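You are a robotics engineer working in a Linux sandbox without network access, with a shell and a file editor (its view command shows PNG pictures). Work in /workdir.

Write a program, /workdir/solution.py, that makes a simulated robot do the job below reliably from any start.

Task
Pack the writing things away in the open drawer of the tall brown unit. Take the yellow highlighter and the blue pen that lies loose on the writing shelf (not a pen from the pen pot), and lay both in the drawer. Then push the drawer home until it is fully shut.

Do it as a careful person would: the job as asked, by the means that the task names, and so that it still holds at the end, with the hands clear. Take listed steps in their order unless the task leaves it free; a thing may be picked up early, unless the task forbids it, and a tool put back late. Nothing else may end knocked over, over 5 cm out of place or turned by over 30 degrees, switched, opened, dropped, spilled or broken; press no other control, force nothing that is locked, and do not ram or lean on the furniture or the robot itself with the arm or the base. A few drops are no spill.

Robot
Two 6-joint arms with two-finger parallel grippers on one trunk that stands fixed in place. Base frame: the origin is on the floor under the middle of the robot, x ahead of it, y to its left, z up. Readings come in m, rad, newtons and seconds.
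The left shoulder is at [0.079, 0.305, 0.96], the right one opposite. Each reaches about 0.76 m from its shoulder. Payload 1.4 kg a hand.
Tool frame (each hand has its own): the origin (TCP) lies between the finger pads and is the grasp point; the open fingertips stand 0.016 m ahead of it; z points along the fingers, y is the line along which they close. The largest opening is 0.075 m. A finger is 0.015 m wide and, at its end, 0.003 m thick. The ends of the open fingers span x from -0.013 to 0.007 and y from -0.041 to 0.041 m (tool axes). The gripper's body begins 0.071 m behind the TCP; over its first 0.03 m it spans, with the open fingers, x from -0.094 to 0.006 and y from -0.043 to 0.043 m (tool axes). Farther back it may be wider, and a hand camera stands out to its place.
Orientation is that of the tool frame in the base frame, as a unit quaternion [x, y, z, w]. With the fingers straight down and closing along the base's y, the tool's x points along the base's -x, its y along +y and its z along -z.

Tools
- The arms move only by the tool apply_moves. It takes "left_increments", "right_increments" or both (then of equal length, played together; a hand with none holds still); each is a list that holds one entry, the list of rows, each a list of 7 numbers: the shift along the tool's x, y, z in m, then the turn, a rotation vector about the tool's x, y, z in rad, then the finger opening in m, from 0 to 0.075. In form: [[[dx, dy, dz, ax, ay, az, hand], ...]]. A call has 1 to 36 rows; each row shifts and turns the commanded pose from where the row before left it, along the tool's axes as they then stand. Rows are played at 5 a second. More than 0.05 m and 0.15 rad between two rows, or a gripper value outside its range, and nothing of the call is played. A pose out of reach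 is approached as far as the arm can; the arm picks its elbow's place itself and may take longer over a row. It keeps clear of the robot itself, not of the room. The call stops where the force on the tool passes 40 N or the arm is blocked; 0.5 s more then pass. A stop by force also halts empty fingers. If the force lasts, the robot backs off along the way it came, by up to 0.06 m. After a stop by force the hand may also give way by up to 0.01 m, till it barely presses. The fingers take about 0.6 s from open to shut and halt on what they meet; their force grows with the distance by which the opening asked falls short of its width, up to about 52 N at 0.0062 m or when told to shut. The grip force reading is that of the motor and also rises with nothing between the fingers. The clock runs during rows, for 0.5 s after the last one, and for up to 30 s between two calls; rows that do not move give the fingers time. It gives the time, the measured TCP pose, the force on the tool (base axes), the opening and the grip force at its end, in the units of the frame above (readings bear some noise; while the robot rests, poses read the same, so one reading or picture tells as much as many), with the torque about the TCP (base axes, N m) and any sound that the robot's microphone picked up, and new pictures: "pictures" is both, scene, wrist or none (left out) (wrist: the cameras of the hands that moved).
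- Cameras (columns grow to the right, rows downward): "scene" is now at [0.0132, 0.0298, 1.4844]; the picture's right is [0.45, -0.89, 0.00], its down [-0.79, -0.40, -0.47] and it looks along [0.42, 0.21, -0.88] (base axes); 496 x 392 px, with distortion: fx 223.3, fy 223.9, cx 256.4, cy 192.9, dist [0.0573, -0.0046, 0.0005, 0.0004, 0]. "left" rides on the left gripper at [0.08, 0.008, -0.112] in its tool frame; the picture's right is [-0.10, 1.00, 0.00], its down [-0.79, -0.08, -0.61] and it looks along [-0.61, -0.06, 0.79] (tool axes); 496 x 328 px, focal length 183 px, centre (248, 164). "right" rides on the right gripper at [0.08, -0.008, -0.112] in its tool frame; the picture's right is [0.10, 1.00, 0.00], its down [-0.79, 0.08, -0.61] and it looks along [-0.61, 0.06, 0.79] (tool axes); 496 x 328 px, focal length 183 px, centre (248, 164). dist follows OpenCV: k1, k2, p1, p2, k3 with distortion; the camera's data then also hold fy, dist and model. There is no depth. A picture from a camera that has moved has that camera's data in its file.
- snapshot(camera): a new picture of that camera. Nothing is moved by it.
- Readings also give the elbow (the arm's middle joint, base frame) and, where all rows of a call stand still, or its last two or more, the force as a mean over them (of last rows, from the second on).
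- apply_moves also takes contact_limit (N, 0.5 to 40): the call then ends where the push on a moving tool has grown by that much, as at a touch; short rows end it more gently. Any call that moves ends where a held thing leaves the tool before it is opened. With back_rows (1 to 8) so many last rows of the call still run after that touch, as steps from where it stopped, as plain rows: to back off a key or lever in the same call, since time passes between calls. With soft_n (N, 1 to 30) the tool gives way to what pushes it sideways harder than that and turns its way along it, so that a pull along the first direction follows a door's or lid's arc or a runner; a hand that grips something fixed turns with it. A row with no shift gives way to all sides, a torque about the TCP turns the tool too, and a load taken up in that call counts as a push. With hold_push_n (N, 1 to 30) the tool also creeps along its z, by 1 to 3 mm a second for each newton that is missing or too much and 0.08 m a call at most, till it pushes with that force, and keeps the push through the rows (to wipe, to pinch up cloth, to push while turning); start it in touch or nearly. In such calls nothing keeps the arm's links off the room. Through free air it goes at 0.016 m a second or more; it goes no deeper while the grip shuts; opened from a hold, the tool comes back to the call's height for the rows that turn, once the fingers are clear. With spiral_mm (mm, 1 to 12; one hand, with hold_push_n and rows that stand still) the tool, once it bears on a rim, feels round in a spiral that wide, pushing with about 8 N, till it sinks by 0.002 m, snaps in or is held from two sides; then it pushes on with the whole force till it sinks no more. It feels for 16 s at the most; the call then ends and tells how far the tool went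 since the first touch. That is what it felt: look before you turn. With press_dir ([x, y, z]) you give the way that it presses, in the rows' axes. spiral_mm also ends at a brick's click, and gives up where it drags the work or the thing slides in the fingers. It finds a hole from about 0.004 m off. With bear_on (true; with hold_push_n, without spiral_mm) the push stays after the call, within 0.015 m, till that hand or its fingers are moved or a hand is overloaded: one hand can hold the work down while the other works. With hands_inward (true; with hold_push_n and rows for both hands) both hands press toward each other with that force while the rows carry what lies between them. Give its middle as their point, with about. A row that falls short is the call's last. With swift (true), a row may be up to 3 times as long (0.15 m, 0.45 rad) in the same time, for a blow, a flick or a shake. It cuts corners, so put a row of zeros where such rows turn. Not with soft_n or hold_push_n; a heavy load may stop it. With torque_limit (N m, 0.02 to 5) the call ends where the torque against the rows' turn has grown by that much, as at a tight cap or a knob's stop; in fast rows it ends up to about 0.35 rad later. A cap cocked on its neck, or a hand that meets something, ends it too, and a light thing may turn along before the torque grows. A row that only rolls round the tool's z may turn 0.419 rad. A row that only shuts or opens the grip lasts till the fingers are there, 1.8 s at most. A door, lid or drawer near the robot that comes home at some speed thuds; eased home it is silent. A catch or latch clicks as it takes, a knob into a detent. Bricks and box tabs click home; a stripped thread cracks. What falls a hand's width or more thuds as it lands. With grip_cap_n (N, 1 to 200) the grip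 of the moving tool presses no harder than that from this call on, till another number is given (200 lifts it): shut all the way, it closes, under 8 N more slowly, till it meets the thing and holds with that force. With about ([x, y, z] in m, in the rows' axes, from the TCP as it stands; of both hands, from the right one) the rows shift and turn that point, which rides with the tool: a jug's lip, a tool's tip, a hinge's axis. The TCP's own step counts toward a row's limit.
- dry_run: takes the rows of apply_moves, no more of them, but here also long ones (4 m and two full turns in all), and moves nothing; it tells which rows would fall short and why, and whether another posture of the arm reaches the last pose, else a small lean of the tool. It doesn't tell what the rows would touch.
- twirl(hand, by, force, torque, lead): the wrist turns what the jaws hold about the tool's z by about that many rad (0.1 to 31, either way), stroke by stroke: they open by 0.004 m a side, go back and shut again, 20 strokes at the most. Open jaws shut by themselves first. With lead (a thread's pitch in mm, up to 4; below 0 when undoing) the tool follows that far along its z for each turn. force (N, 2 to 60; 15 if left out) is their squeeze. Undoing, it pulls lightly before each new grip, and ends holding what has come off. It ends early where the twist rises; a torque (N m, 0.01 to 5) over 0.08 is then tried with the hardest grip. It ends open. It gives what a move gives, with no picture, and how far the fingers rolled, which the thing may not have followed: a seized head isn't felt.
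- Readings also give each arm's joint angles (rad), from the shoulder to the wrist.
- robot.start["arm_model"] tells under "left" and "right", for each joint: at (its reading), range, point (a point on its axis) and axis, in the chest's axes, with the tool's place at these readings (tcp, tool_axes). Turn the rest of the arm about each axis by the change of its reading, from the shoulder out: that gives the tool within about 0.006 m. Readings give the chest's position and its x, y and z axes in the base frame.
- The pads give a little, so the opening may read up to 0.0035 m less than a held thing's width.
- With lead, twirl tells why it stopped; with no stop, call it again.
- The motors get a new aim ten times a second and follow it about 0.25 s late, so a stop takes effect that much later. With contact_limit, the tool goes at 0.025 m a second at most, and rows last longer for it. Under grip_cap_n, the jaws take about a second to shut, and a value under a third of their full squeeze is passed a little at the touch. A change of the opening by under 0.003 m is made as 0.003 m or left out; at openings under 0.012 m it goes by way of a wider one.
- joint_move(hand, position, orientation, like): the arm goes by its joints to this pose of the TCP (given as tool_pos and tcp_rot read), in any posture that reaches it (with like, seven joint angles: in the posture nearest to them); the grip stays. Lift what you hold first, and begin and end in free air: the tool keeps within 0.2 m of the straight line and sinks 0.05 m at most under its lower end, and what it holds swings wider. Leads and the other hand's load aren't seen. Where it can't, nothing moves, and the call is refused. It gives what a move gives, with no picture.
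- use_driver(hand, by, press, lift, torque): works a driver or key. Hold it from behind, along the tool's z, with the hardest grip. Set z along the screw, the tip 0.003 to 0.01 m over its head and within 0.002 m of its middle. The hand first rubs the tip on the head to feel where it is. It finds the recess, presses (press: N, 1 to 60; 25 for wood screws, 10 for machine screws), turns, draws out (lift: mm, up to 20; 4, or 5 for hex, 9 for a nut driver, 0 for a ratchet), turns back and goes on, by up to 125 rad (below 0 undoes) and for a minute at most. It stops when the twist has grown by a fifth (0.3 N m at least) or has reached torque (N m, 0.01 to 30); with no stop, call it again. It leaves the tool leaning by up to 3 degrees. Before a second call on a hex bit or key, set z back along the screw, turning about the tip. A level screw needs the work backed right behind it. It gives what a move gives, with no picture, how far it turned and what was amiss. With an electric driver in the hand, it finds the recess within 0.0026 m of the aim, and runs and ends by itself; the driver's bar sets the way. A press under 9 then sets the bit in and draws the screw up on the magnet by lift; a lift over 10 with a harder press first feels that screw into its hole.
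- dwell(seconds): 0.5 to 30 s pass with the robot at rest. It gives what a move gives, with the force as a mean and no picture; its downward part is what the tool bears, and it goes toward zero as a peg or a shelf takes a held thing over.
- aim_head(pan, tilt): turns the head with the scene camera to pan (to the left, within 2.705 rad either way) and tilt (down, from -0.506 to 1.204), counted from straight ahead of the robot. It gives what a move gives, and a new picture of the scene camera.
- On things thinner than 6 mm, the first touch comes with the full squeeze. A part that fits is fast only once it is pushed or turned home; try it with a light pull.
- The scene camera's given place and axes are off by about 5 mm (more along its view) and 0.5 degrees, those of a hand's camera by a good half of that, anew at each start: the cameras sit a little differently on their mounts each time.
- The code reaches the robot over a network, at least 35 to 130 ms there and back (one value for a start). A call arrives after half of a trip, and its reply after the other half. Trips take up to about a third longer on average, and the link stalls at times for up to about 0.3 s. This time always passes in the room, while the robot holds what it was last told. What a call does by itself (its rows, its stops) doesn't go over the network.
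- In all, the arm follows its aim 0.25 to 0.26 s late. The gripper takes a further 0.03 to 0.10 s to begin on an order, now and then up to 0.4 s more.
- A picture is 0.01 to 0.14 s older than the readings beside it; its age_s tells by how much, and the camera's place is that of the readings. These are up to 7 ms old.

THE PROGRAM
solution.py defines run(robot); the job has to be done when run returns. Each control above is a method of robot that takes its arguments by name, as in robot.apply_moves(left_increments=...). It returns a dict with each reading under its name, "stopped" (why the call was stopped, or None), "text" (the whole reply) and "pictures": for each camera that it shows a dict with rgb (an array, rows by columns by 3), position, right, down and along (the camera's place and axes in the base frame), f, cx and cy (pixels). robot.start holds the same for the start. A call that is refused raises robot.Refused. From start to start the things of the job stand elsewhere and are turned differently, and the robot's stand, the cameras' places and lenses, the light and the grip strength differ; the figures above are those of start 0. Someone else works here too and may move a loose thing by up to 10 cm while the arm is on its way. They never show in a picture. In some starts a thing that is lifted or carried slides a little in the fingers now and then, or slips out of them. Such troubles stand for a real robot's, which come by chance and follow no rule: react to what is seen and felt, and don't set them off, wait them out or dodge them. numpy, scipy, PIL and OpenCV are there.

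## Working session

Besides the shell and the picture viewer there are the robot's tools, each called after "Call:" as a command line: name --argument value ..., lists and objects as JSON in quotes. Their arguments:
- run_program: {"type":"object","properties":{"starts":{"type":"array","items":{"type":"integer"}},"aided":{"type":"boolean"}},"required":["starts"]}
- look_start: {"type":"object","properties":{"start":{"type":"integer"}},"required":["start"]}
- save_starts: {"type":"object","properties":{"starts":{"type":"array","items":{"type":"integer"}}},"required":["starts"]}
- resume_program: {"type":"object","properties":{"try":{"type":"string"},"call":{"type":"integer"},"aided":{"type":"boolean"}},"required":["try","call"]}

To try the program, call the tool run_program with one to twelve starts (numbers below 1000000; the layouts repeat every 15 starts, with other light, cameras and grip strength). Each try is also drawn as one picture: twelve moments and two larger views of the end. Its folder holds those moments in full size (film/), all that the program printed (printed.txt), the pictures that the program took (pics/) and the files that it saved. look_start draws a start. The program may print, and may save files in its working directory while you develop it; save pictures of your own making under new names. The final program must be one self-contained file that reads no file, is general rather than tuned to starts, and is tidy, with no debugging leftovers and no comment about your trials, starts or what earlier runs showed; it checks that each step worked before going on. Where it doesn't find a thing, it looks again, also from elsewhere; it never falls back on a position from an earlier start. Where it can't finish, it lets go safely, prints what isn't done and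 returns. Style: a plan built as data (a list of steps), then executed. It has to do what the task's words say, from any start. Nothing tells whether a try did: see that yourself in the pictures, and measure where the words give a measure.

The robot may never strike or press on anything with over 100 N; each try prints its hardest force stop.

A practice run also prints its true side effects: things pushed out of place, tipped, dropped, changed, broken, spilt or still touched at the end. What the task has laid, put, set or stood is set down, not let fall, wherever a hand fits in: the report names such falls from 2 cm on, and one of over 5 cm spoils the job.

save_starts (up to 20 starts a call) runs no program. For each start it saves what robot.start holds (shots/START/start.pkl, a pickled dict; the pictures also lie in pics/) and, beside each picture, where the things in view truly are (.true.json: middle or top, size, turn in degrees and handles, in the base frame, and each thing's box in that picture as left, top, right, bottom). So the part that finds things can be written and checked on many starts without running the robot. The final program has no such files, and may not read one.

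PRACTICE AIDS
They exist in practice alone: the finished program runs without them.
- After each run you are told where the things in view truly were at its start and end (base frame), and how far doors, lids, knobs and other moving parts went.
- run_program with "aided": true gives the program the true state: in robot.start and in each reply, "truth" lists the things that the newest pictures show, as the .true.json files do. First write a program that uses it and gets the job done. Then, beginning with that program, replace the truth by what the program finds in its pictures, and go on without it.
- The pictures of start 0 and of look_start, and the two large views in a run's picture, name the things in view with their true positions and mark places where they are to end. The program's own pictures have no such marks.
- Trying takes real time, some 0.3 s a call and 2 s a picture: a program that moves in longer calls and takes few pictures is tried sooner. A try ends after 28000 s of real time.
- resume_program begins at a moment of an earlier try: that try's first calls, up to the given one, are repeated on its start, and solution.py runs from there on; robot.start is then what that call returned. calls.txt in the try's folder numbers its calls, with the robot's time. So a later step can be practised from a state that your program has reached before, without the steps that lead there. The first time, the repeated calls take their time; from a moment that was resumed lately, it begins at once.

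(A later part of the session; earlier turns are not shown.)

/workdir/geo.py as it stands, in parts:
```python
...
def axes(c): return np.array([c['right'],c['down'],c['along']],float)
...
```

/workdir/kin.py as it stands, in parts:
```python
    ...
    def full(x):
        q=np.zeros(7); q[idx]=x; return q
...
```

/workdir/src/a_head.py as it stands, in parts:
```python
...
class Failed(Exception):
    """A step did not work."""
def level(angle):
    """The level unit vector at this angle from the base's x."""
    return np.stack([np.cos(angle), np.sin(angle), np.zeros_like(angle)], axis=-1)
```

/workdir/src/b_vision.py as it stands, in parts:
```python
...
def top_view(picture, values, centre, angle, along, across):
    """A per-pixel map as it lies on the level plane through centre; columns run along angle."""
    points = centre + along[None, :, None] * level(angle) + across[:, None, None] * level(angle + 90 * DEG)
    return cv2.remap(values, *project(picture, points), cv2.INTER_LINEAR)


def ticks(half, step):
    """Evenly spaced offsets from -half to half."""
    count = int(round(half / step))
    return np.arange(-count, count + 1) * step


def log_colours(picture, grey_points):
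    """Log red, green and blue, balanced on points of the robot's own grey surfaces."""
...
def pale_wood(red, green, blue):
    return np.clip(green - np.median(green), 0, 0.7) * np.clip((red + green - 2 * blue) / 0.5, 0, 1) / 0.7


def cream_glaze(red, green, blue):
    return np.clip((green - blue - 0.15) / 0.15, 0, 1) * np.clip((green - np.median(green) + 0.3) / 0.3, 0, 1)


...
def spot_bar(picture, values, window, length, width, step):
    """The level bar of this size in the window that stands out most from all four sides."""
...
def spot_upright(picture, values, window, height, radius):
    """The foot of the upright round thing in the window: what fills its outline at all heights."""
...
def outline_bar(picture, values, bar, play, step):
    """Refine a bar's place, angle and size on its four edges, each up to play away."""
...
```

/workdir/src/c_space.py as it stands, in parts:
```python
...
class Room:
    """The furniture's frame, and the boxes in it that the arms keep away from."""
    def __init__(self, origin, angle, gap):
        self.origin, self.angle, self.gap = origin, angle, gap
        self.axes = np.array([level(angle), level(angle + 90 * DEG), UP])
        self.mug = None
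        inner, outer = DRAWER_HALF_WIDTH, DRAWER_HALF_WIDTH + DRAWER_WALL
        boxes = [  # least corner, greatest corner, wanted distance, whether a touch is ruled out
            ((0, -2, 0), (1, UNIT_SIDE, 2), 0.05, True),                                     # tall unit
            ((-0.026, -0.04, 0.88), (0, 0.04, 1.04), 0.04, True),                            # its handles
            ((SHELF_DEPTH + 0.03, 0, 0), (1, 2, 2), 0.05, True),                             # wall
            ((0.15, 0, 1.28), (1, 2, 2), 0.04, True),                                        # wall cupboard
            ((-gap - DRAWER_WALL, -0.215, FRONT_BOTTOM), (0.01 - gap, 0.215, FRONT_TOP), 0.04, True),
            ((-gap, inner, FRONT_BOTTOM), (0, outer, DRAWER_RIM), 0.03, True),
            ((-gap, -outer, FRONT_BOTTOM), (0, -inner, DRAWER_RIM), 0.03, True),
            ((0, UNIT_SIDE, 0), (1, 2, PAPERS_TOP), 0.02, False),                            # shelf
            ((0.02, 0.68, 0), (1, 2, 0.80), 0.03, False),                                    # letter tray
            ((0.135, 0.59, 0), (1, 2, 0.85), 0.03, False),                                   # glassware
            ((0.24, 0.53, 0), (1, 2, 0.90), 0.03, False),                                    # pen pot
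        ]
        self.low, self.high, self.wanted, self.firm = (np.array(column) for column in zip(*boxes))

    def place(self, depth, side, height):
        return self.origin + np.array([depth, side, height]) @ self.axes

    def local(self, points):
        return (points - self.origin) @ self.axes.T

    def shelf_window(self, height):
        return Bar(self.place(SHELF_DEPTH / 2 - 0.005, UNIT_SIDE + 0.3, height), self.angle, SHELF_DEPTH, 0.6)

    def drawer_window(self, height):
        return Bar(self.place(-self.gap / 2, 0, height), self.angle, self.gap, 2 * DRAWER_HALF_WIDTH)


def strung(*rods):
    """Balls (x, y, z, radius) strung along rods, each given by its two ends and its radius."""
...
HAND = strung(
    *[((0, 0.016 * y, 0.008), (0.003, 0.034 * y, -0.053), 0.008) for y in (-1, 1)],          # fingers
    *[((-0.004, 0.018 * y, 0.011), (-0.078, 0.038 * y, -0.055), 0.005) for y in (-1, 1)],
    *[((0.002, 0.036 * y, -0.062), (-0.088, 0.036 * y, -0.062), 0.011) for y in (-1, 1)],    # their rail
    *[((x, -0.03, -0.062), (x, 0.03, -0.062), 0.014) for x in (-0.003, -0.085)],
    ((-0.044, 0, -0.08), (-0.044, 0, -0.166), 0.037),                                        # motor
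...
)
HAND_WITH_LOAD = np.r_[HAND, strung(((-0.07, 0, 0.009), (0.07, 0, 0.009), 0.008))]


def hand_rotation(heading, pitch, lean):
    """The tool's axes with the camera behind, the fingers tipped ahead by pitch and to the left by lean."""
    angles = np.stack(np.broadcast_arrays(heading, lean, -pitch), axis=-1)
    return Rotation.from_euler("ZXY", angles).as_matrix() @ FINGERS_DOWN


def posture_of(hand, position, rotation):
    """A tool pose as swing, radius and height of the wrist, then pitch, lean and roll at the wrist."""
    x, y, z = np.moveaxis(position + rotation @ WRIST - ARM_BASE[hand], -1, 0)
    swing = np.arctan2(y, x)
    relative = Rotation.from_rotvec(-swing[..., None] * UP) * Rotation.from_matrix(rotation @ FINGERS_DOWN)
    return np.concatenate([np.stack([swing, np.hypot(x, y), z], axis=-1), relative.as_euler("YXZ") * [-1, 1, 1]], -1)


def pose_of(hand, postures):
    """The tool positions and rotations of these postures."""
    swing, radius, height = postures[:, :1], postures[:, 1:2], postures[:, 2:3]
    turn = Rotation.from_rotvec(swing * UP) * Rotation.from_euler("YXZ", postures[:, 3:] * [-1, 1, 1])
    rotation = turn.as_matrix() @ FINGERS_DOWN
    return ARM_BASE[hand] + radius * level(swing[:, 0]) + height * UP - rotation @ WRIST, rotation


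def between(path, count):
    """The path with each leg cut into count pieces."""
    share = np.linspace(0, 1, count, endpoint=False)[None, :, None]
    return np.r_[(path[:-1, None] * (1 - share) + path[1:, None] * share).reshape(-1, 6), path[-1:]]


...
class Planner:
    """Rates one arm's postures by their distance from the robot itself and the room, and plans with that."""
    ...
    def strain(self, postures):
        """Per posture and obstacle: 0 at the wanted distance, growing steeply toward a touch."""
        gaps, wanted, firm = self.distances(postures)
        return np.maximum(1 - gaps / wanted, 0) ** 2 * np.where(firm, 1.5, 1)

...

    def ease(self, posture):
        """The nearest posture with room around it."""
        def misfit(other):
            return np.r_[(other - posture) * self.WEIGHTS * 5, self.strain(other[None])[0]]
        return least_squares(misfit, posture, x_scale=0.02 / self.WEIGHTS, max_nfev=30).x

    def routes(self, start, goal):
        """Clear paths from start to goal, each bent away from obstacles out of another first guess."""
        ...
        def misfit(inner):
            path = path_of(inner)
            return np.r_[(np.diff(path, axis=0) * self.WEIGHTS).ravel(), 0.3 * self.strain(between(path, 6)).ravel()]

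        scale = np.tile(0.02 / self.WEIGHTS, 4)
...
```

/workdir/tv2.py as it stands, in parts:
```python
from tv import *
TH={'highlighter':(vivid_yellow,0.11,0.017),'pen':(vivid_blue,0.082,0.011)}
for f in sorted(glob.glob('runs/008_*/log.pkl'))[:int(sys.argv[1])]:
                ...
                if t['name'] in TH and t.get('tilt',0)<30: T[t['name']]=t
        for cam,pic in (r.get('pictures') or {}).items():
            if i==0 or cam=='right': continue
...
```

```bash
cd /workdir/src; python3 - <<'EOF'
s=open('c_space.py').read()
s=s.replace('''            ((0, UNIT_SIDE, 0), (1, 2, PAPERS_TOP), 0.02, False),                            # shelf
''','')
s=s.replace('''HAND_WITH_LOAD = np.r_[HAND, strung(((-0.07, 0, 0.009), (0.07, 0, 0.009), 0.008))]
''','')
s=s.replace('''            return np.r_[(np.diff(path, axis=0) * self.WEIGHTS).ravel(), 0.3 * self.strain(between(path, 6)).ravel()]
''','''            sag = np.maximum(min(start[2], goal[2]) - path[:, 2], 0)
            return np.r_[(np.diff(path, axis=0) * self.WEIGHTS).ravel(), 20 * sag,
                         0.3 * self.strain(between(path, 6)).ravel()]
''')
s=s.replace('''    def ease(self''','''    def best(self, position, rotation, heights, dislike):
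        """Indices of the tool poses that are clear at all these heights, the roomiest and best liked first."""
        cost, clear = dislike.copy(), True
        for height in heights:
            postures = posture_of(self.hand, position * [1, 1, 0] + height * UP, rotation)
            cost += (self.strain(postures) ** 2).sum(axis=1) / len(heights)
            clear = clear & self.clear(postures)
        return [index for index in np.argsort(cost) if clear[index]]

    def ease(self''')
open('c_space.py','w').write(s)
EOF
cat > d_arm.py <<'EOF'

# ---------------------------------------------------------------------------- moving


class Arm:
    """One arm: its readings, and moves that are checked before and after they are played."""

    def __init__(self, job, name):
        self.job, self.name = job, name
        self.opening = 0.032
        self.balls = HAND

    @property
    def position(self):
        return np.array(self.job.reading[f"{self.name}_tool_pos"])

    @property
    def rotation(self):
        return Rotation.from_quat(self.job.reading[f"{self.name}_tcp_rot"]).as_matrix()

    @property
    def posture(self):
        return posture_of(self.name, self.position, self.rotation)

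    @property
    def planner(self):
        return Planner(self.name, self.job.room, self.balls)

    def rows(self, path, step):
        """Increments that follow a path of postures at an even pace."""
        fine = between(path, 12)
        position, rotation = pose_of(self.name, fine)
        turns = Rotation.from_matrix(rotation[:-1].transpose(0, 2, 1) @ rotation[1:]).magnitude()
        effort = np.r_[0, np.cumsum(np.maximum(np.linalg.norm(np.diff(position, axis=0), axis=1), turns / 4) / step)]
        marks = np.linspace(0, effort[-1], int(effort[-1]) + 2)
        position, rotation = pose_of(self.name, np.stack([np.interp(marks, effort, row) for row in fine.T], axis=1))
        shifts = np.einsum("nji,nj->ni", rotation[:-1], np.diff(position, axis=0))
        turns = Rotation.from_matrix(rotation[:-1].transpose(0, 2, 1) @ rotation[1:]).as_rotvec()
        return np.c_[shifts, turns, np.full(len(shifts), self.opening)].tolist()

    def play(self, rows, **options):
        """Play rows; tells why they were stopped, if they were."""
        for first in range(0, len(rows), 36):
            self.job.reading = self.job.robot.apply_moves(**{f"{self.name}_increments": [rows[first:first + 36]]},
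                                                          **options)
            if self.job.reading["stopped"]:
                return self.job.reading["stopped"]
        return None

    def reaches(self, path):
        """Whether the robot itself rates the whole path as in reach."""
        step = 0.03
        while len(rows := self.rows(path, step)) > 36:
            step *= 1.3
        return "fall short" not in self.job.robot.dry_run(**{f"{self.name}_increments": [rows]})["text"]

    def go(self, goal, step=0.03):
        """Move to a posture by a clear route, and make sure of having got there."""
        path = next((path for path in self.planner.routes(self.posture, goal) if self.reaches(path)), None)
        if path is None:
            raise Failed(f"the {self.name} arm finds no clear way")
        stopped = self.play(self.rows(path, step) + [[0] * 6 + [self.opening]])
        if stopped or np.linalg.norm(self.position - pose_of(self.name, goal[None])[0]) > 0.025:
            raise Failed(f"the {self.name} arm did not arrive ({stopped or 'it fell short'})")

    def slide(self, position, rotation=None, step=0.01, **options):
        """Move the tool along a straight line; tells why it was stopped, if it was."""
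        start, end = self.rotation, self.rotation if rotation is None else rotation
        share = np.linspace(0, 1, 7)[:, None]
        turned = start @ Rotation.from_rotvec(share * Rotation.from_matrix(start.T @ end).as_rotvec()).as_matrix()
        path = posture_of(self.name, self.position + share * (position - self.position), turned)
        return self.play(self.rows(path, step), **options)

    def rise(self, height):
        """Move straight up to at least this height."""
        if self.position[2] < height:
            self.slide(self.position * [1, 1, 0] + height * UP)

    def touch_down(self, support):
        """Sink until the fingertips bear on something, at the lowest on a support of this height.

        The joints' friction can end a guarded move in free air, so a stop above that support
        only counts once a firmer try gains nothing.
        """
        spot = self.position * [1, 1, 0]
        for limit in (6, 9, 9, 12, 12):
            before = self.position[2]
            self.slide(spot + (support + FINGERTIP - 0.012) * UP, step=0.003, contact_limit=limit)
            if self.position[2] < support + FINGERTIP + 0.005 or (limit > 6 and before - self.position[2] < 0.0015):
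                break

    def set_fingers(self, opening):
        self.opening = opening
        self.play([[0] * 6 + [opening]] * 4)

    def holds(self, thing):
        return self.opening == 0 and -0.007 < self.job.reading[f"{self.name}_grip_width"] - thing.width < 0.003

    def load(self, thing, offset):
        """Count a thing as part of the hand, with its middle this far along the tool's x."""
        ends = PINCH + np.outer([offset - thing.length / 2, offset + thing.length / 2], [1, 0, 0])
        self.balls = np.r_[HAND, strung((*ends, thing.width / 2))]

    def look(self):
        """A new picture of the hand's camera, and its balanced colours."""
        picture = self.job.robot.snapshot(camera=self.name)["pictures"][self.name]
        rail = np.array(list(product([0], ticks(0.03, 0.005), ticks(0.015, 0.005) - 0.075)))
        return picture, log_colours(picture, self.position + rail @ self.rotation.T)

EOF
cat > e_job.py <<'EOF'

# ---------------------------------------------------------------------------- the steps

# colour and coloured: the map that shows the thing and the length of its coloured part;
# lead: how far its middle lies from that part's middle, toward its black end;
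# opening: of the fingers around it; slot: its depth in the drawer.
Thing = namedtuple("Thing", "name length width colour coloured lead opening slot")
HIGHLIGHTER = Thing("highlighter", 0.122, 0.017, vivid_yellow, 0.11, 0.0, 0.038, -0.068)
PEN = Thing("pen", 0.142, 0.011, vivid_blue, 0.08, 0.021, 0.032, -0.106)

Grasp = namedtuple("Grasp", "position rotation pitch")

PARKED = {"left": posture_of("left", np.array([0.10, 0.52, 0.96]), hand_rotation(50 * DEG, 0, 0)),
          "right": posture_of("right", np.array([0.24, -0.42, 1.0]), hand_rotation(-30 * DEG, 0, 0))}
HEAD_VIEWS = [(0.4, 0.95), (0.0, 0.95), (0.8, 0.95), (0.4, 0.75)]
LOOKOUTS = [(0.02, 0.42, 0), (0.03, 0.55, -70), (0.05, 0.62, 60), (0.15, 0.42, 0), (-0.09, 0.1, -90)]
LYING = 0.738
HOVER, HALFWAY, CLOSE = 0.885, 0.825, 0.785
FAINT, PLAIN = 0.12, 0.25


class Job:
    """The robot, and what is known so far."""

    def __init__(self, robot):
        self.robot, self.reading = robot, robot.start
        self.left, self.right = Arm(self, "left"), Arm(self, "right")
        self.room = self.sighting = self.grasp = None

    def look(self, pan, tilt):
        """A new picture of the head's camera, and its balanced colours."""
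        self.reading = self.robot.aim_head(pan=pan, tilt=tilt)
        picture = self.reading["pictures"]["scene"]
        plate = np.array(list(product(ticks(0.05, 0.02) + 0.09, ticks(0.16, 0.02), [PLATE[1, 2]])))
        return picture, log_colours(picture, plate)


def see_drawer(picture, colours):
    """The room frame from the open drawer's pale inside, or None."""
    rough = spot_bar(picture, pale_wood(*colours), Bar(np.array([0.55, 0.05, FRONT_TOP]), 0.0, 0.5, 0.7),
                     0.40, 0.185, 0.006)
    bar = outline_bar(picture, colours[1], rough, (0.04, 0.035), 0.002)
    if bar.contrast < PLAIN or abs(bar.length - 2 * (DRAWER_HALF_WIDTH + DRAWER_WALL)) > 0.03:
        return None
    angle = bar.angle % np.pi - 90 * DEG
    side = level(angle + 90 * DEG)
    ray = bar.centre - picture["position"]
    rim_shift = ray * (DRAWER_RIM - FRONT_TOP) / ray[2] @ side
    return Room((bar.centre + bar.width / 2 * level(angle) + rim_shift * side) * [1, 1, 0], angle, bar.width)


def see_thing(view, thing, window, least):
    """The thing's middle and direction in the window, pointing to its darker end, or None."""
    picture, colours = view
    values = thing.colour(*colours)
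    rough = spot_bar(picture, values, window, thing.coloured, thing.width, 0.003)
    if rough.contrast < least:
        return None
    bar = outline_bar(picture, values, rough, (0.025, 0.012), 0.001)
    beyond = bar.length / 2 + 0.014 + ticks(0.01, 0.002)
    ahead, behind = (top_view(picture, colours[0], bar.centre, bar.angle, sign * beyond, ticks(0.002, 0.001))
                     for sign in (1, -1))
    angle = bar.angle + np.pi * (np.median(behind) < np.median(ahead))
    return bar._replace(centre=bar.centre + thing.lead * level(angle), angle=angle)


def park(job, hand):
    """Take a hand out of the way and out of the head camera's view."""
    arm = getattr(job, hand)
    arm.rise(CLOSE)
    arm.go(PARKED[hand])


def glimpse_drawer(job, _):
    """Place the furniture roughly, if the drawer already shows, so that the left arm can keep off it."""
    job.room = see_drawer(*job.look(*HEAD_VIEWS[0]))


def survey(job, _):
    """Measure the drawer, and the mug that stands close to the things."""
    for head in HEAD_VIEWS:
        picture, colours = job.look(*head)
        room = see_drawer(picture, colours)
        if room:
            mug = spot_upright(picture, cream_glaze(*colours), room.shelf_window(SHELF_TOP),
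                               MUG_TOP - SHELF_TOP, MUG_RADIUS)
            room.mug = mug.centre if mug.contrast > PLAIN else None
            job.room = room
            return
    raise Failed("no open drawer is in view")


def shelf_views(job):
    """Pictures of the shelf from one place after another."""
    arm, room = job.left, job.room
    park(job, "left")
    yield job.look(*HEAD_VIEWS[0])
    yield arm.look()
    for depth, side, heading in LOOKOUTS:
        rotation = hand_rotation(room.angle + heading * DEG, 10 * DEG, 0)
        arm.go(arm.planner.ease(posture_of("left", room.place(depth, side, 0.93), rotation)))
        yield arm.look()
        yield job.look(*HEAD_VIEWS[0])


def find(job, thing):
    """Find where the thing lies now."""
    arm, room = job.left, job.room
    if arm.holds(thing):
        put_back(job)
    arm.opening, arm.balls = thing.opening, HAND
    for view in shelf_views(job):
        for window in (room.shelf_window(LYING), room.drawer_window(LYING)):
            job.sighting = see_thing(view, thing, window, FAINT)
            if job.sighting:
                return
    raise Failed(f"the {thing.name} is nowhere in view")


def choose_grasp(arm, sighting):
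    """The pinch across the thing that leaves the hand most room, and is close to its middle and upright."""
    flip, pitch, lean, shift = np.array(list(product(
        (0, np.pi), np.arange(-15, 21, 5) * DEG, ticks(12, 3) * DEG, ticks(0.03, 0.01)))).T
    rotation = hand_rotation(sighting.angle + flip, pitch, lean)
    position = sighting.centre + shift[:, None] * level(sighting.angle) - rotation @ PINCH
    turn = np.abs(posture_of(arm.name, position, rotation)[:, 5] - arm.posture[5])
    dislike = 0.3 * (pitch - 10 * DEG) ** 2 + 1.5 * lean**2 + 60 * shift**2 + 0.02 * turn
    ranked = arm.planner.best(position, rotation, (SHELF_TOP + FINGERTIP, PAPERS_TOP + FINGERTIP, CLOSE), dislike)
    if not ranked:
        raise Failed("the hand has no room to grip there")
    return Grasp(position[ranked[0]] * [1, 1, 0], rotation[ranked[0]], pitch[ranked[0]])


def approach(job, thing):
    """Come down over the thing in stages, looking at each, and begin anew if it has shifted."""
    arm, stages, stage = job.left, (HOVER, HALFWAY, CLOSE), 0
    for _ in range(4 * len(stages)):
        grasp = choose_grasp(arm, job.sighting)
        goal = posture_of("left", grasp.position + stages[stage] * UP, grasp.rotation)
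        arm.go(arm.planner.ease(goal) if stages[stage] > CLOSE else goal, step=0.015 if stage else 0.03)
        before, seen = job.sighting, see_thing(arm.look(), thing, job.sighting._replace(length=0.26, width=0.26), PLAIN)
        if seen is None:
            raise Failed(f"the {thing.name} is not where it was seen")
        job.sighting = seen
        shifted = np.linalg.norm(seen.centre - before.centre) > 0.03 or abs(np.sin(seen.angle - before.angle)) > 0.25
        stage = 0 if shifted else stage + 1
        if stage == len(stages):
            return
    raise Failed(f"the {thing.name} does not lie still")


def grip(job, thing):
    """Set the fingers down on both sides of the thing, close them and lift it."""
    arm = job.left
    job.grasp = grasp = choose_grasp(arm, job.sighting)
    arm.go(posture_of("left", grasp.position + (CLOSE - 0.005) * UP, grasp.rotation), step=0.008)
    arm.touch_down(SHELF_TOP)
    pinch = arm.position + arm.rotation @ PINCH
    seen = see_thing(arm.look(), thing, job.sighting._replace(centre=pinch, length=0.12, width=0.06), PLAIN)
    if seen is None or abs((pinch - seen.centre) @ level(seen.angle + 90 * DEG)) > (thing.opening - thing.width) / 2:
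        raise Failed(f"the {thing.name} is not between the fingers")
    arm.slide(arm.position + (thing.width - 0.009) / 2 * UP)
    arm.set_fingers(0)
    if arm.holds(thing):
        arm.load(thing, (seen.centre - pinch) @ arm.rotation[:, 0])
        arm.rise(CLOSE + 0.005)
    if not arm.holds(thing):
        arm.set_fingers(thing.opening)
        raise Failed(f"the fingers did not keep hold of the {thing.name}")


def choose_place(job, thing):
    """The pose in the thing's slot that lays it level, parallel to the drawer's front, with most room."""
    room = job.room
    side, tilt, lean = np.array(list(product(np.arange(0, 0.11, 0.01), ticks(6, 2) * DEG, ticks(14, 2) * DEG))).T
    rotation = hand_rotation(room.angle - 90 * DEG, job.grasp.pitch + tilt, lean)
    position = room.place(thing.slot, 0, 0) + side[:, None] * room.axes[1] - rotation @ PINCH
    dislike = 15 * tilt**2 + lean**2 + 10 * (side - 0.06) ** 2
    ranked = job.left.planner.best(position, rotation, (DRAWER_FLOOR + FINGERTIP, CLOSE), dislike)
    if not ranked:
        raise Failed("the hand has no room in the drawer")
    return position[ranked[0]] * [1, 1, 0], rotation[ranked[0]]


def hover_over_drawer(job, position, rotation):
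    job.left.go(job.left.planner.ease(posture_of("left", position + HOVER * UP, rotation)))


def carry(job, thing):
    """Bring the thing over the drawer, and see how it sits in the fingers now."""
    arm = job.left
    hover_over_drawer(job, *choose_place(job, thing))
    pinch = arm.position + arm.rotation @ PINCH
    seen = see_thing(arm.look(), thing, Bar(pinch, job.room.angle, 0.02, 0.14), FAINT)
    if seen is None or not arm.holds(thing):
        raise Failed(f"the {thing.name} is no longer in the fingers")
    arm.load(thing, (seen.centre - pinch) @ arm.rotation[:, 0])


def release(arm, opening):
    arm.set_fingers(opening)
    arm.balls = HAND
    arm.rise(CLOSE + 0.01)


def lay(job, thing):
    """Set the thing down on the drawer's floor and let go."""
    arm = job.left
    position, rotation = choose_place(job, thing)
    arm.go(posture_of("left", position + CLOSE * UP, rotation), step=0.012)
    arm.touch_down(DRAWER_FLOOR)
    if arm.position[2] > DRAWER_FLOOR + FINGERTIP + 0.014:
        arm.rise(HALFWAY)
        raise Failed("the hand does not get down to the drawer's floor")
    release(arm, thing.width + 0.012)
    hover_over_drawer(job, position, rotation)


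def confirm(job, things):
    """See from above that these things lie inside the drawer."""
    view = job.left.look()
    for thing in things:
        if see_thing(view, thing, job.room.drawer_window(DRAWER_FLOOR + thing.width / 2), FAINT) is None:
            raise Failed(f"the {thing.name} is not seen in the drawer")


def put_back(job):
    """Set what the left hand holds down where it was taken."""
    arm = job.left
    arm.go(posture_of("left", job.grasp.position + CLOSE * UP, job.grasp.rotation))
    arm.touch_down(SHELF_TOP)
    release(arm, 0.032)


def push_home(job, _):
    """Push the drawer's front with the shut fingertips, beside its handle, until it gives no more."""
    arm, room = job.right, job.room
    arm.opening = 0
    side, height = 0.085, 0.775
    start, home = room.place(-room.gap - 0.07, side, height), room.place(-FINGERTIP - 0.003, side, height)
    pitch = np.arange(40, 71, 3) * DEG
    rotation = hand_rotation(room.angle, pitch, 0)
    ranked = arm.planner.best(np.tile(start, (len(pitch), 1)), rotation, (height,), 0.2 * (pitch - 70 * DEG) ** 2)
    if not ranked:
        raise Failed("the hand has no room in front of the drawer")
    arm.go(posture_of("right", start, rotation[ranked[0]]))
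    level_push = hand_rotation(room.angle, 70 * DEG, 0)
    arm.slide(home - 0.1 * room.axes[0], level_push, step=0.005, contact_limit=25)
    for limit in (22, 25, 30, 35, 40):
        before = room.local(arm.position)[0]
        stopped = arm.slide(home + 0.045 * room.axes[0], level_push, step=0.003, contact_limit=limit)
        depth = room.local(arm.position)[0]
        shut = bool(stopped) and depth - before < 0.002 and depth > room.local(home)[0] - 0.025
        if shut:
            break
    arm.slide(arm.position - 0.08 * room.axes[0])
    if not shut:
        raise Failed("the drawer does not come home")


def confirm_shut(job, _):
    """See that none of the drawer's pale inside shows."""
    picture, colours = job.look(*HEAD_VIEWS[0])
    window = job.room.drawer_window(FRONT_TOP)
    view = top_view(picture, pale_wood(*colours), window.centre, window.angle,
                    ticks(window.length / 2 + 0.01, 0.003), ticks(window.width / 2, 0.005))
    if np.median(view, axis=0).max() > PLAIN:
        raise Failed("the drawer still stands open")


# ---------------------------------------------------------------------------- the plan

# back: the aim of the step to go back to when this one fails; None tries the same step again.
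Step = namedtuple("Step", "aim action argument back", defaults=[None, None])
TRIES = 4


def packing(thing):
    search = f"find the {thing.name}"
    return [Step(search, find, thing),
            Step(f"bring the hand over the {thing.name}", approach, thing, search),
            Step(f"pick up the {thing.name}", grip, thing, search),
            Step(f"carry the {thing.name} to the drawer", carry, thing, search),
            Step(f"lay the {thing.name} in the drawer", lay, thing, f"carry the {thing.name} to the drawer"),
            Step(f"see the {thing.name} in the drawer", confirm, [thing], search)]


PLAN = [
    Step("take the right hand out of the view", park, "right"),
    Step("look for the furniture", glimpse_drawer),
    Step("take the left hand out of the view", park, "left"),
    Step("measure the drawer", survey),
    *packing(HIGHLIGHTER),
    *packing(PEN),
    Step("see both things in the drawer", confirm, [HIGHLIGHTER, PEN]),
    Step("take the left hand away", park, "left"),
    Step("push the drawer home", push_home),
    Step("take the right hand away", park, "right"),
    Step("see that the drawer is shut", confirm_shut, None, "push the drawer home"),
]


def give_up(job):
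    """Set down whatever is held, and take both hands away as far as that can be done."""
    clearing = [Step("take the left hand away", park, "left"), Step("take the right hand away", park, "right")]
    for step in clearing:
        try:
            if job.left.holds(HIGHLIGHTER) or job.left.holds(PEN):
                put_back(job)
            step.action(job, step.argument)
        except (Failed, job.robot.Refused) as error:
            print(f"Could not {step.aim}: {error}.")


def run(robot):
    job, failures, index = Job(robot), Counter(), 0
    aims = [step.aim for step in PLAN]
    while index < len(PLAN):
        step = PLAN[index]
        try:
            step.action(job, step.argument)
            index += 1
        except (Failed, robot.Refused) as error:
            print(f"Could not {step.aim}: {error}.")
            failures[step.aim] += 1
            if failures[step.aim] == TRIES:
                give_up(job)
                print("Not done: " + "; ".join(aims[index:]) + ".")
                return
            index = aims.index(step.back or step.aim)
    print("Done: the highlighter and the pen lie in the drawer, and it is shut.")
EOF
cat > z_dev.py <<'EOF'


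# ---- dev wrapper
import pickle, time
_run = run
_LOG = []
def _note(*a): _LOG.append(('note', a, None))
class _Proxy:
    def __init__(s, r): s.r = r; s.start = r.start; s.Refused = r.Refused; _LOG.append(('start', {}, r.start))
    def __getattr__(s, n):
        f = getattr(s.r, n)
        def g(**k):
            out = f(**k); _LOG.append((n, k, out)); return out
        return g
def _wrap(step):
    def act(job, arg):
        _note('step', step.aim)
        try: step.action(job, arg)
        except Exception as e:
            _note('fail', step.aim, str(e)); raise
        finally:
            _note('state', step.aim, job.room and dict(vars(job.room)), job.sighting and tuple(job.sighting), job.grasp and tuple(job.grasp))
    return step._replace(action=act)
PLAN = [_wrap(s) for s in PLAN]
_see = see_thing
def see_thing(view, thing, window, least):
    r = _see(view, thing, window, least); _note('see', thing.name, r and tuple(r)); return r
def run(robot):
    try: _run(_Proxy(robot))
    finally: pickle.dump(_LOG, open('log.pkl', 'wb'))
EOF
cd ..; cat > build.sh <<'EOF'
#!/bin/bash
cd /workdir; cat src/[a-e]_*.py > solution.py; [ "$1" = dev ] && cat src/z_dev.py >> solution.py; python3 -c "import solution" && wc -l solution.py
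EOF
chmod +x build.sh; ./build.sh dev; python3 --version; python3 -c "import scipy;print(scipy.__version__)"
```

```text
837 solution.py
Python 3.13.15
1.16.1
```

Call:
run_program --starts '[8,12]' --aided true

```text
start 8: the program ran to its end; ended at 223 s after 201 calls; force stops 0; side effects: none; picture: runs/011_start8/film.png
truly, at the start (base frame, m): pen middle [0.13, 0.487, 0.725], turned 141.0 degrees; desk unit drawer1 top [0.532, 0.068, 0.733], turned -45.0 degrees; highlighter middle [0.354, 0.41, 0.751], turned 45.0 degrees; desk unit bottom drawer middle [0.492, 0.028, 0.756], slid to 0.2 (shut 0.0, open 0.3); faceted glass middle [0.191, 0.622, 0.782], turned 45.0 degrees; booklet middle [0.097, 0.761, 0.786], turned -38.0 degrees; booklet middle [0.098, 0.763, 0.782], turned -38.0 degrees; letter middle [0.099, 0.778, 0.789], its own corners [[-0.062, 0.693, 0.789], [0.125, 0.598, 0.789], [0.26, 0.862, 0.786], [0.073, 0.958, 0.785]], 100% lying open; envelope middle [0.369, 0.045, 0.735], turned -47.0 degrees; pen middle [0.273, 0.697, 0.795], turned -17.0 degrees; booklet middle [0.089, 0.78, 0.774], turned -45.0 degrees; booklet middle [0.089, 0.773, 0.763], turned -44.0 degrees; pencil middle [0.308, 0.659, 0.809], turned 106.0 degrees; pencil middle [0.292, 0.72, 0.809], turned -75.0 degrees; marker pen middle [0.287, 0.679, 0.791], turned 152.0 degrees; magazine middle [0.089, 0.775, 0.754], turned -47.0 degrees
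truly, at the end (base frame, m): pen middle [0.13, 0.487, 0.725], turned 141.0 degrees; desk unit drawer1 top [0.532, 0.068, 0.733], turned -45.0 degrees; highlighter middle [0.434, 0.074, 0.742], turned -47.0 degrees; desk unit bottom drawer middle [0.492, 0.028, 0.756], slid to 0.2001 (shut 0.0, open 0.3); faceted glass middle [0.191, 0.622, 0.782], turned 45.0 degrees; stoneware mug middle [0.269, 0.515, 0.787], turned -30.0 degrees; pencil middle [0.308, 0.659, 0.809], turned 106.0 degrees; pen middle [0.273, 0.697, 0.795], turned -17.0 degrees; booklet middle [0.097, 0.761, 0.786], turned -38.0 degrees; marker pen middle [0.287, 0.679, 0.791], turned 152.0 degrees; booklet middle [0.098, 0.763, 0.782], turned -38.0 degrees; letter middle [0.099, 0.778, 0.789], its own corners [[-0.062, 0.693, 0.789], [0.125, 0.598, 0.789], [0.26, 0.862, 0.786], [0.073, 0.958, 0.785]], 100% lying open; pencil middle [0.292, 0.72, 0.809], turned -75.0 degrees; booklet middle [0.089, 0.78, 0.774], turned -45.0 degrees; pen middle [0.328, 0.683, 0.795], turned 164.0 degrees; booklet middle [0.089, 0.773, 0.763], turned -44.0 degrees
truly, parts that move: desk unit bottom drawer slides from 0 (shut) to 300 (open) mm: 200 at the start, 200 to 200.1 on the way, 200.1 at the end; desk unit second drawer slides from 0 (shut) to 300 (open) mm: 0 at the start, 0 to 0 on the way, 0 at the end; desk unit top drawer slides from 0 (shut) to 300 (open) mm: 0 at the start, 0 to 0 on the way, 0 at the end
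Could not bring the hand over the pen: the pen does not lie still.
Could not bring the hand over the pen: the pen does not lie still.
Could not bring the hand over the pen: the pen does not lie still.
Could not bring the hand over the pen: the pen does not lie still.
Not done: bring the hand over the pen; pick up the pen; carry the pen to the drawer; lay the pen in the drawer; see the pen in the drawer; see both things in the drawer; take the left hand away; push the drawer home; take the right hand away; see that the drawer is shut.

start 12: the program ran to its end; ended at 293 s after 170 calls; force stops 0; side effects: none; picture: runs/011_start12/film.png
truly, at the start (base frame, m): pen middle [0.32, 0.526, 0.725], turned -37.0 degrees; desk unit drawer1 top [0.673, 0.138, 0.733], turned -45.0 degrees; highlighter middle [0.495, 0.481, 0.751], turned 45.0 degrees; desk unit bottom drawer middle [0.633, 0.099, 0.756], slid to 0.2 (shut 0.0, open 0.3); envelope middle [0.51, 0.116, 0.735], turned -47.0 degrees; stoneware mug middle [0.411, 0.586, 0.787], turned -30.0 degrees; envelope middle [0.554, 0.511, 0.741], turned 136.0 degrees; envelope middle [0.554, 0.513, 0.742], turned 142.0 degrees; booklet middle [0.552, 0.514, 0.737], turned 136.0 degrees; booklet middle [0.545, 0.515, 0.729], turned 132.0 degrees; envelope middle [0.551, 0.504, 0.725], turned 139.0 degrees; envelope middle [0.554, 0.513, 0.732], turned 142.0 degrees; envelope middle [0.644, -0.021, 0.734], turned -44.0 degrees; envelope middle [0.646, -0.018, 0.733], turned -47.0 degrees; booklet middle [0.548, 0.519, 0.722], turned 135.0 degrees; crumpled wrapper middle [0.678, 0.158, 1.151], turned -45.0 degrees
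truly, at the end (base frame, m): pen middle [0.328, 0.546, 0.726], turned -37.0 degrees; desk unit drawer1 top [0.673, 0.138, 0.733], turned -45.0 degrees; highlighter middle [0.554, 0.134, 0.744], turned -50.0 degrees; desk unit bottom drawer middle [0.633, 0.098, 0.756], slid to 0.2001 (shut 0.0, open 0.3); faceted glass middle [0.332, 0.693, 0.782], turned 45.0 degrees; stoneware mug middle [0.411, 0.586, 0.787], turned -30.0 degrees; booklet middle [0.239, 0.832, 0.786], turned -38.0 degrees; booklet middle [0.239, 0.834, 0.782], turned -38.0 degrees; letter middle [0.241, 0.848, 0.789], its own corners [[0.08, 0.764, 0.789], [0.267, 0.669, 0.789], [0.401, 0.933, 0.786], [0.215, 1.028, 0.785]], 100% lying open; booklet middle [0.23, 0.844, 0.763], turned -44.0 degrees; booklet middle [0.23, 0.85, 0.774], turned -45.0 degrees; magazine middle [0.23, 0.846, 0.754], turned -47.0 degrees; booklet middle [0.232, 0.845, 0.745], turned -44.0 degrees; magazine middle [0.226, 0.844, 0.736], turned -44.0 degrees; booklet middle [0.23, 0.85, 0.727], turned -47.0 degrees; pen middle [0.414, 0.768, 0.795], turned -17.0 degrees
truly, parts that move: desk unit bottom drawer slides from 0 (shut) to 300 (open) mm: 200 at the start, 200 to 200.1 on the way, 200.1 at the end; desk unit second drawer slides from 0 (shut) to 300 (open) mm: 0 at the start, 0 to 0 on the way, 0 at the end; desk unit top drawer slides from 0 (shut) to 300 (open) mm: 0 at the start, 0 to 0 on the way, 0 at the end
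Could not lay the highlighter in the drawer: the hand does not get down to the drawer's floor.
Could not lay the highlighter in the drawer: the hand does not get down to the drawer's floor.
Could not carry the pen to the drawer: the hand has no room in the drawer.
Could not carry the pen to the drawer: the hand has no room in the drawer.
Could not carry the pen to the drawer: the hand has no room in the drawer.
Could not carry the pen to the drawer: the hand has no room in the drawer.
Not done: carry the pen to the drawer; lay the pen in the drawer; see the pen in the drawer; see both things in the drawer; take the left hand away; push the drawer home; take the right hand away; see that the drawer is shut.
```

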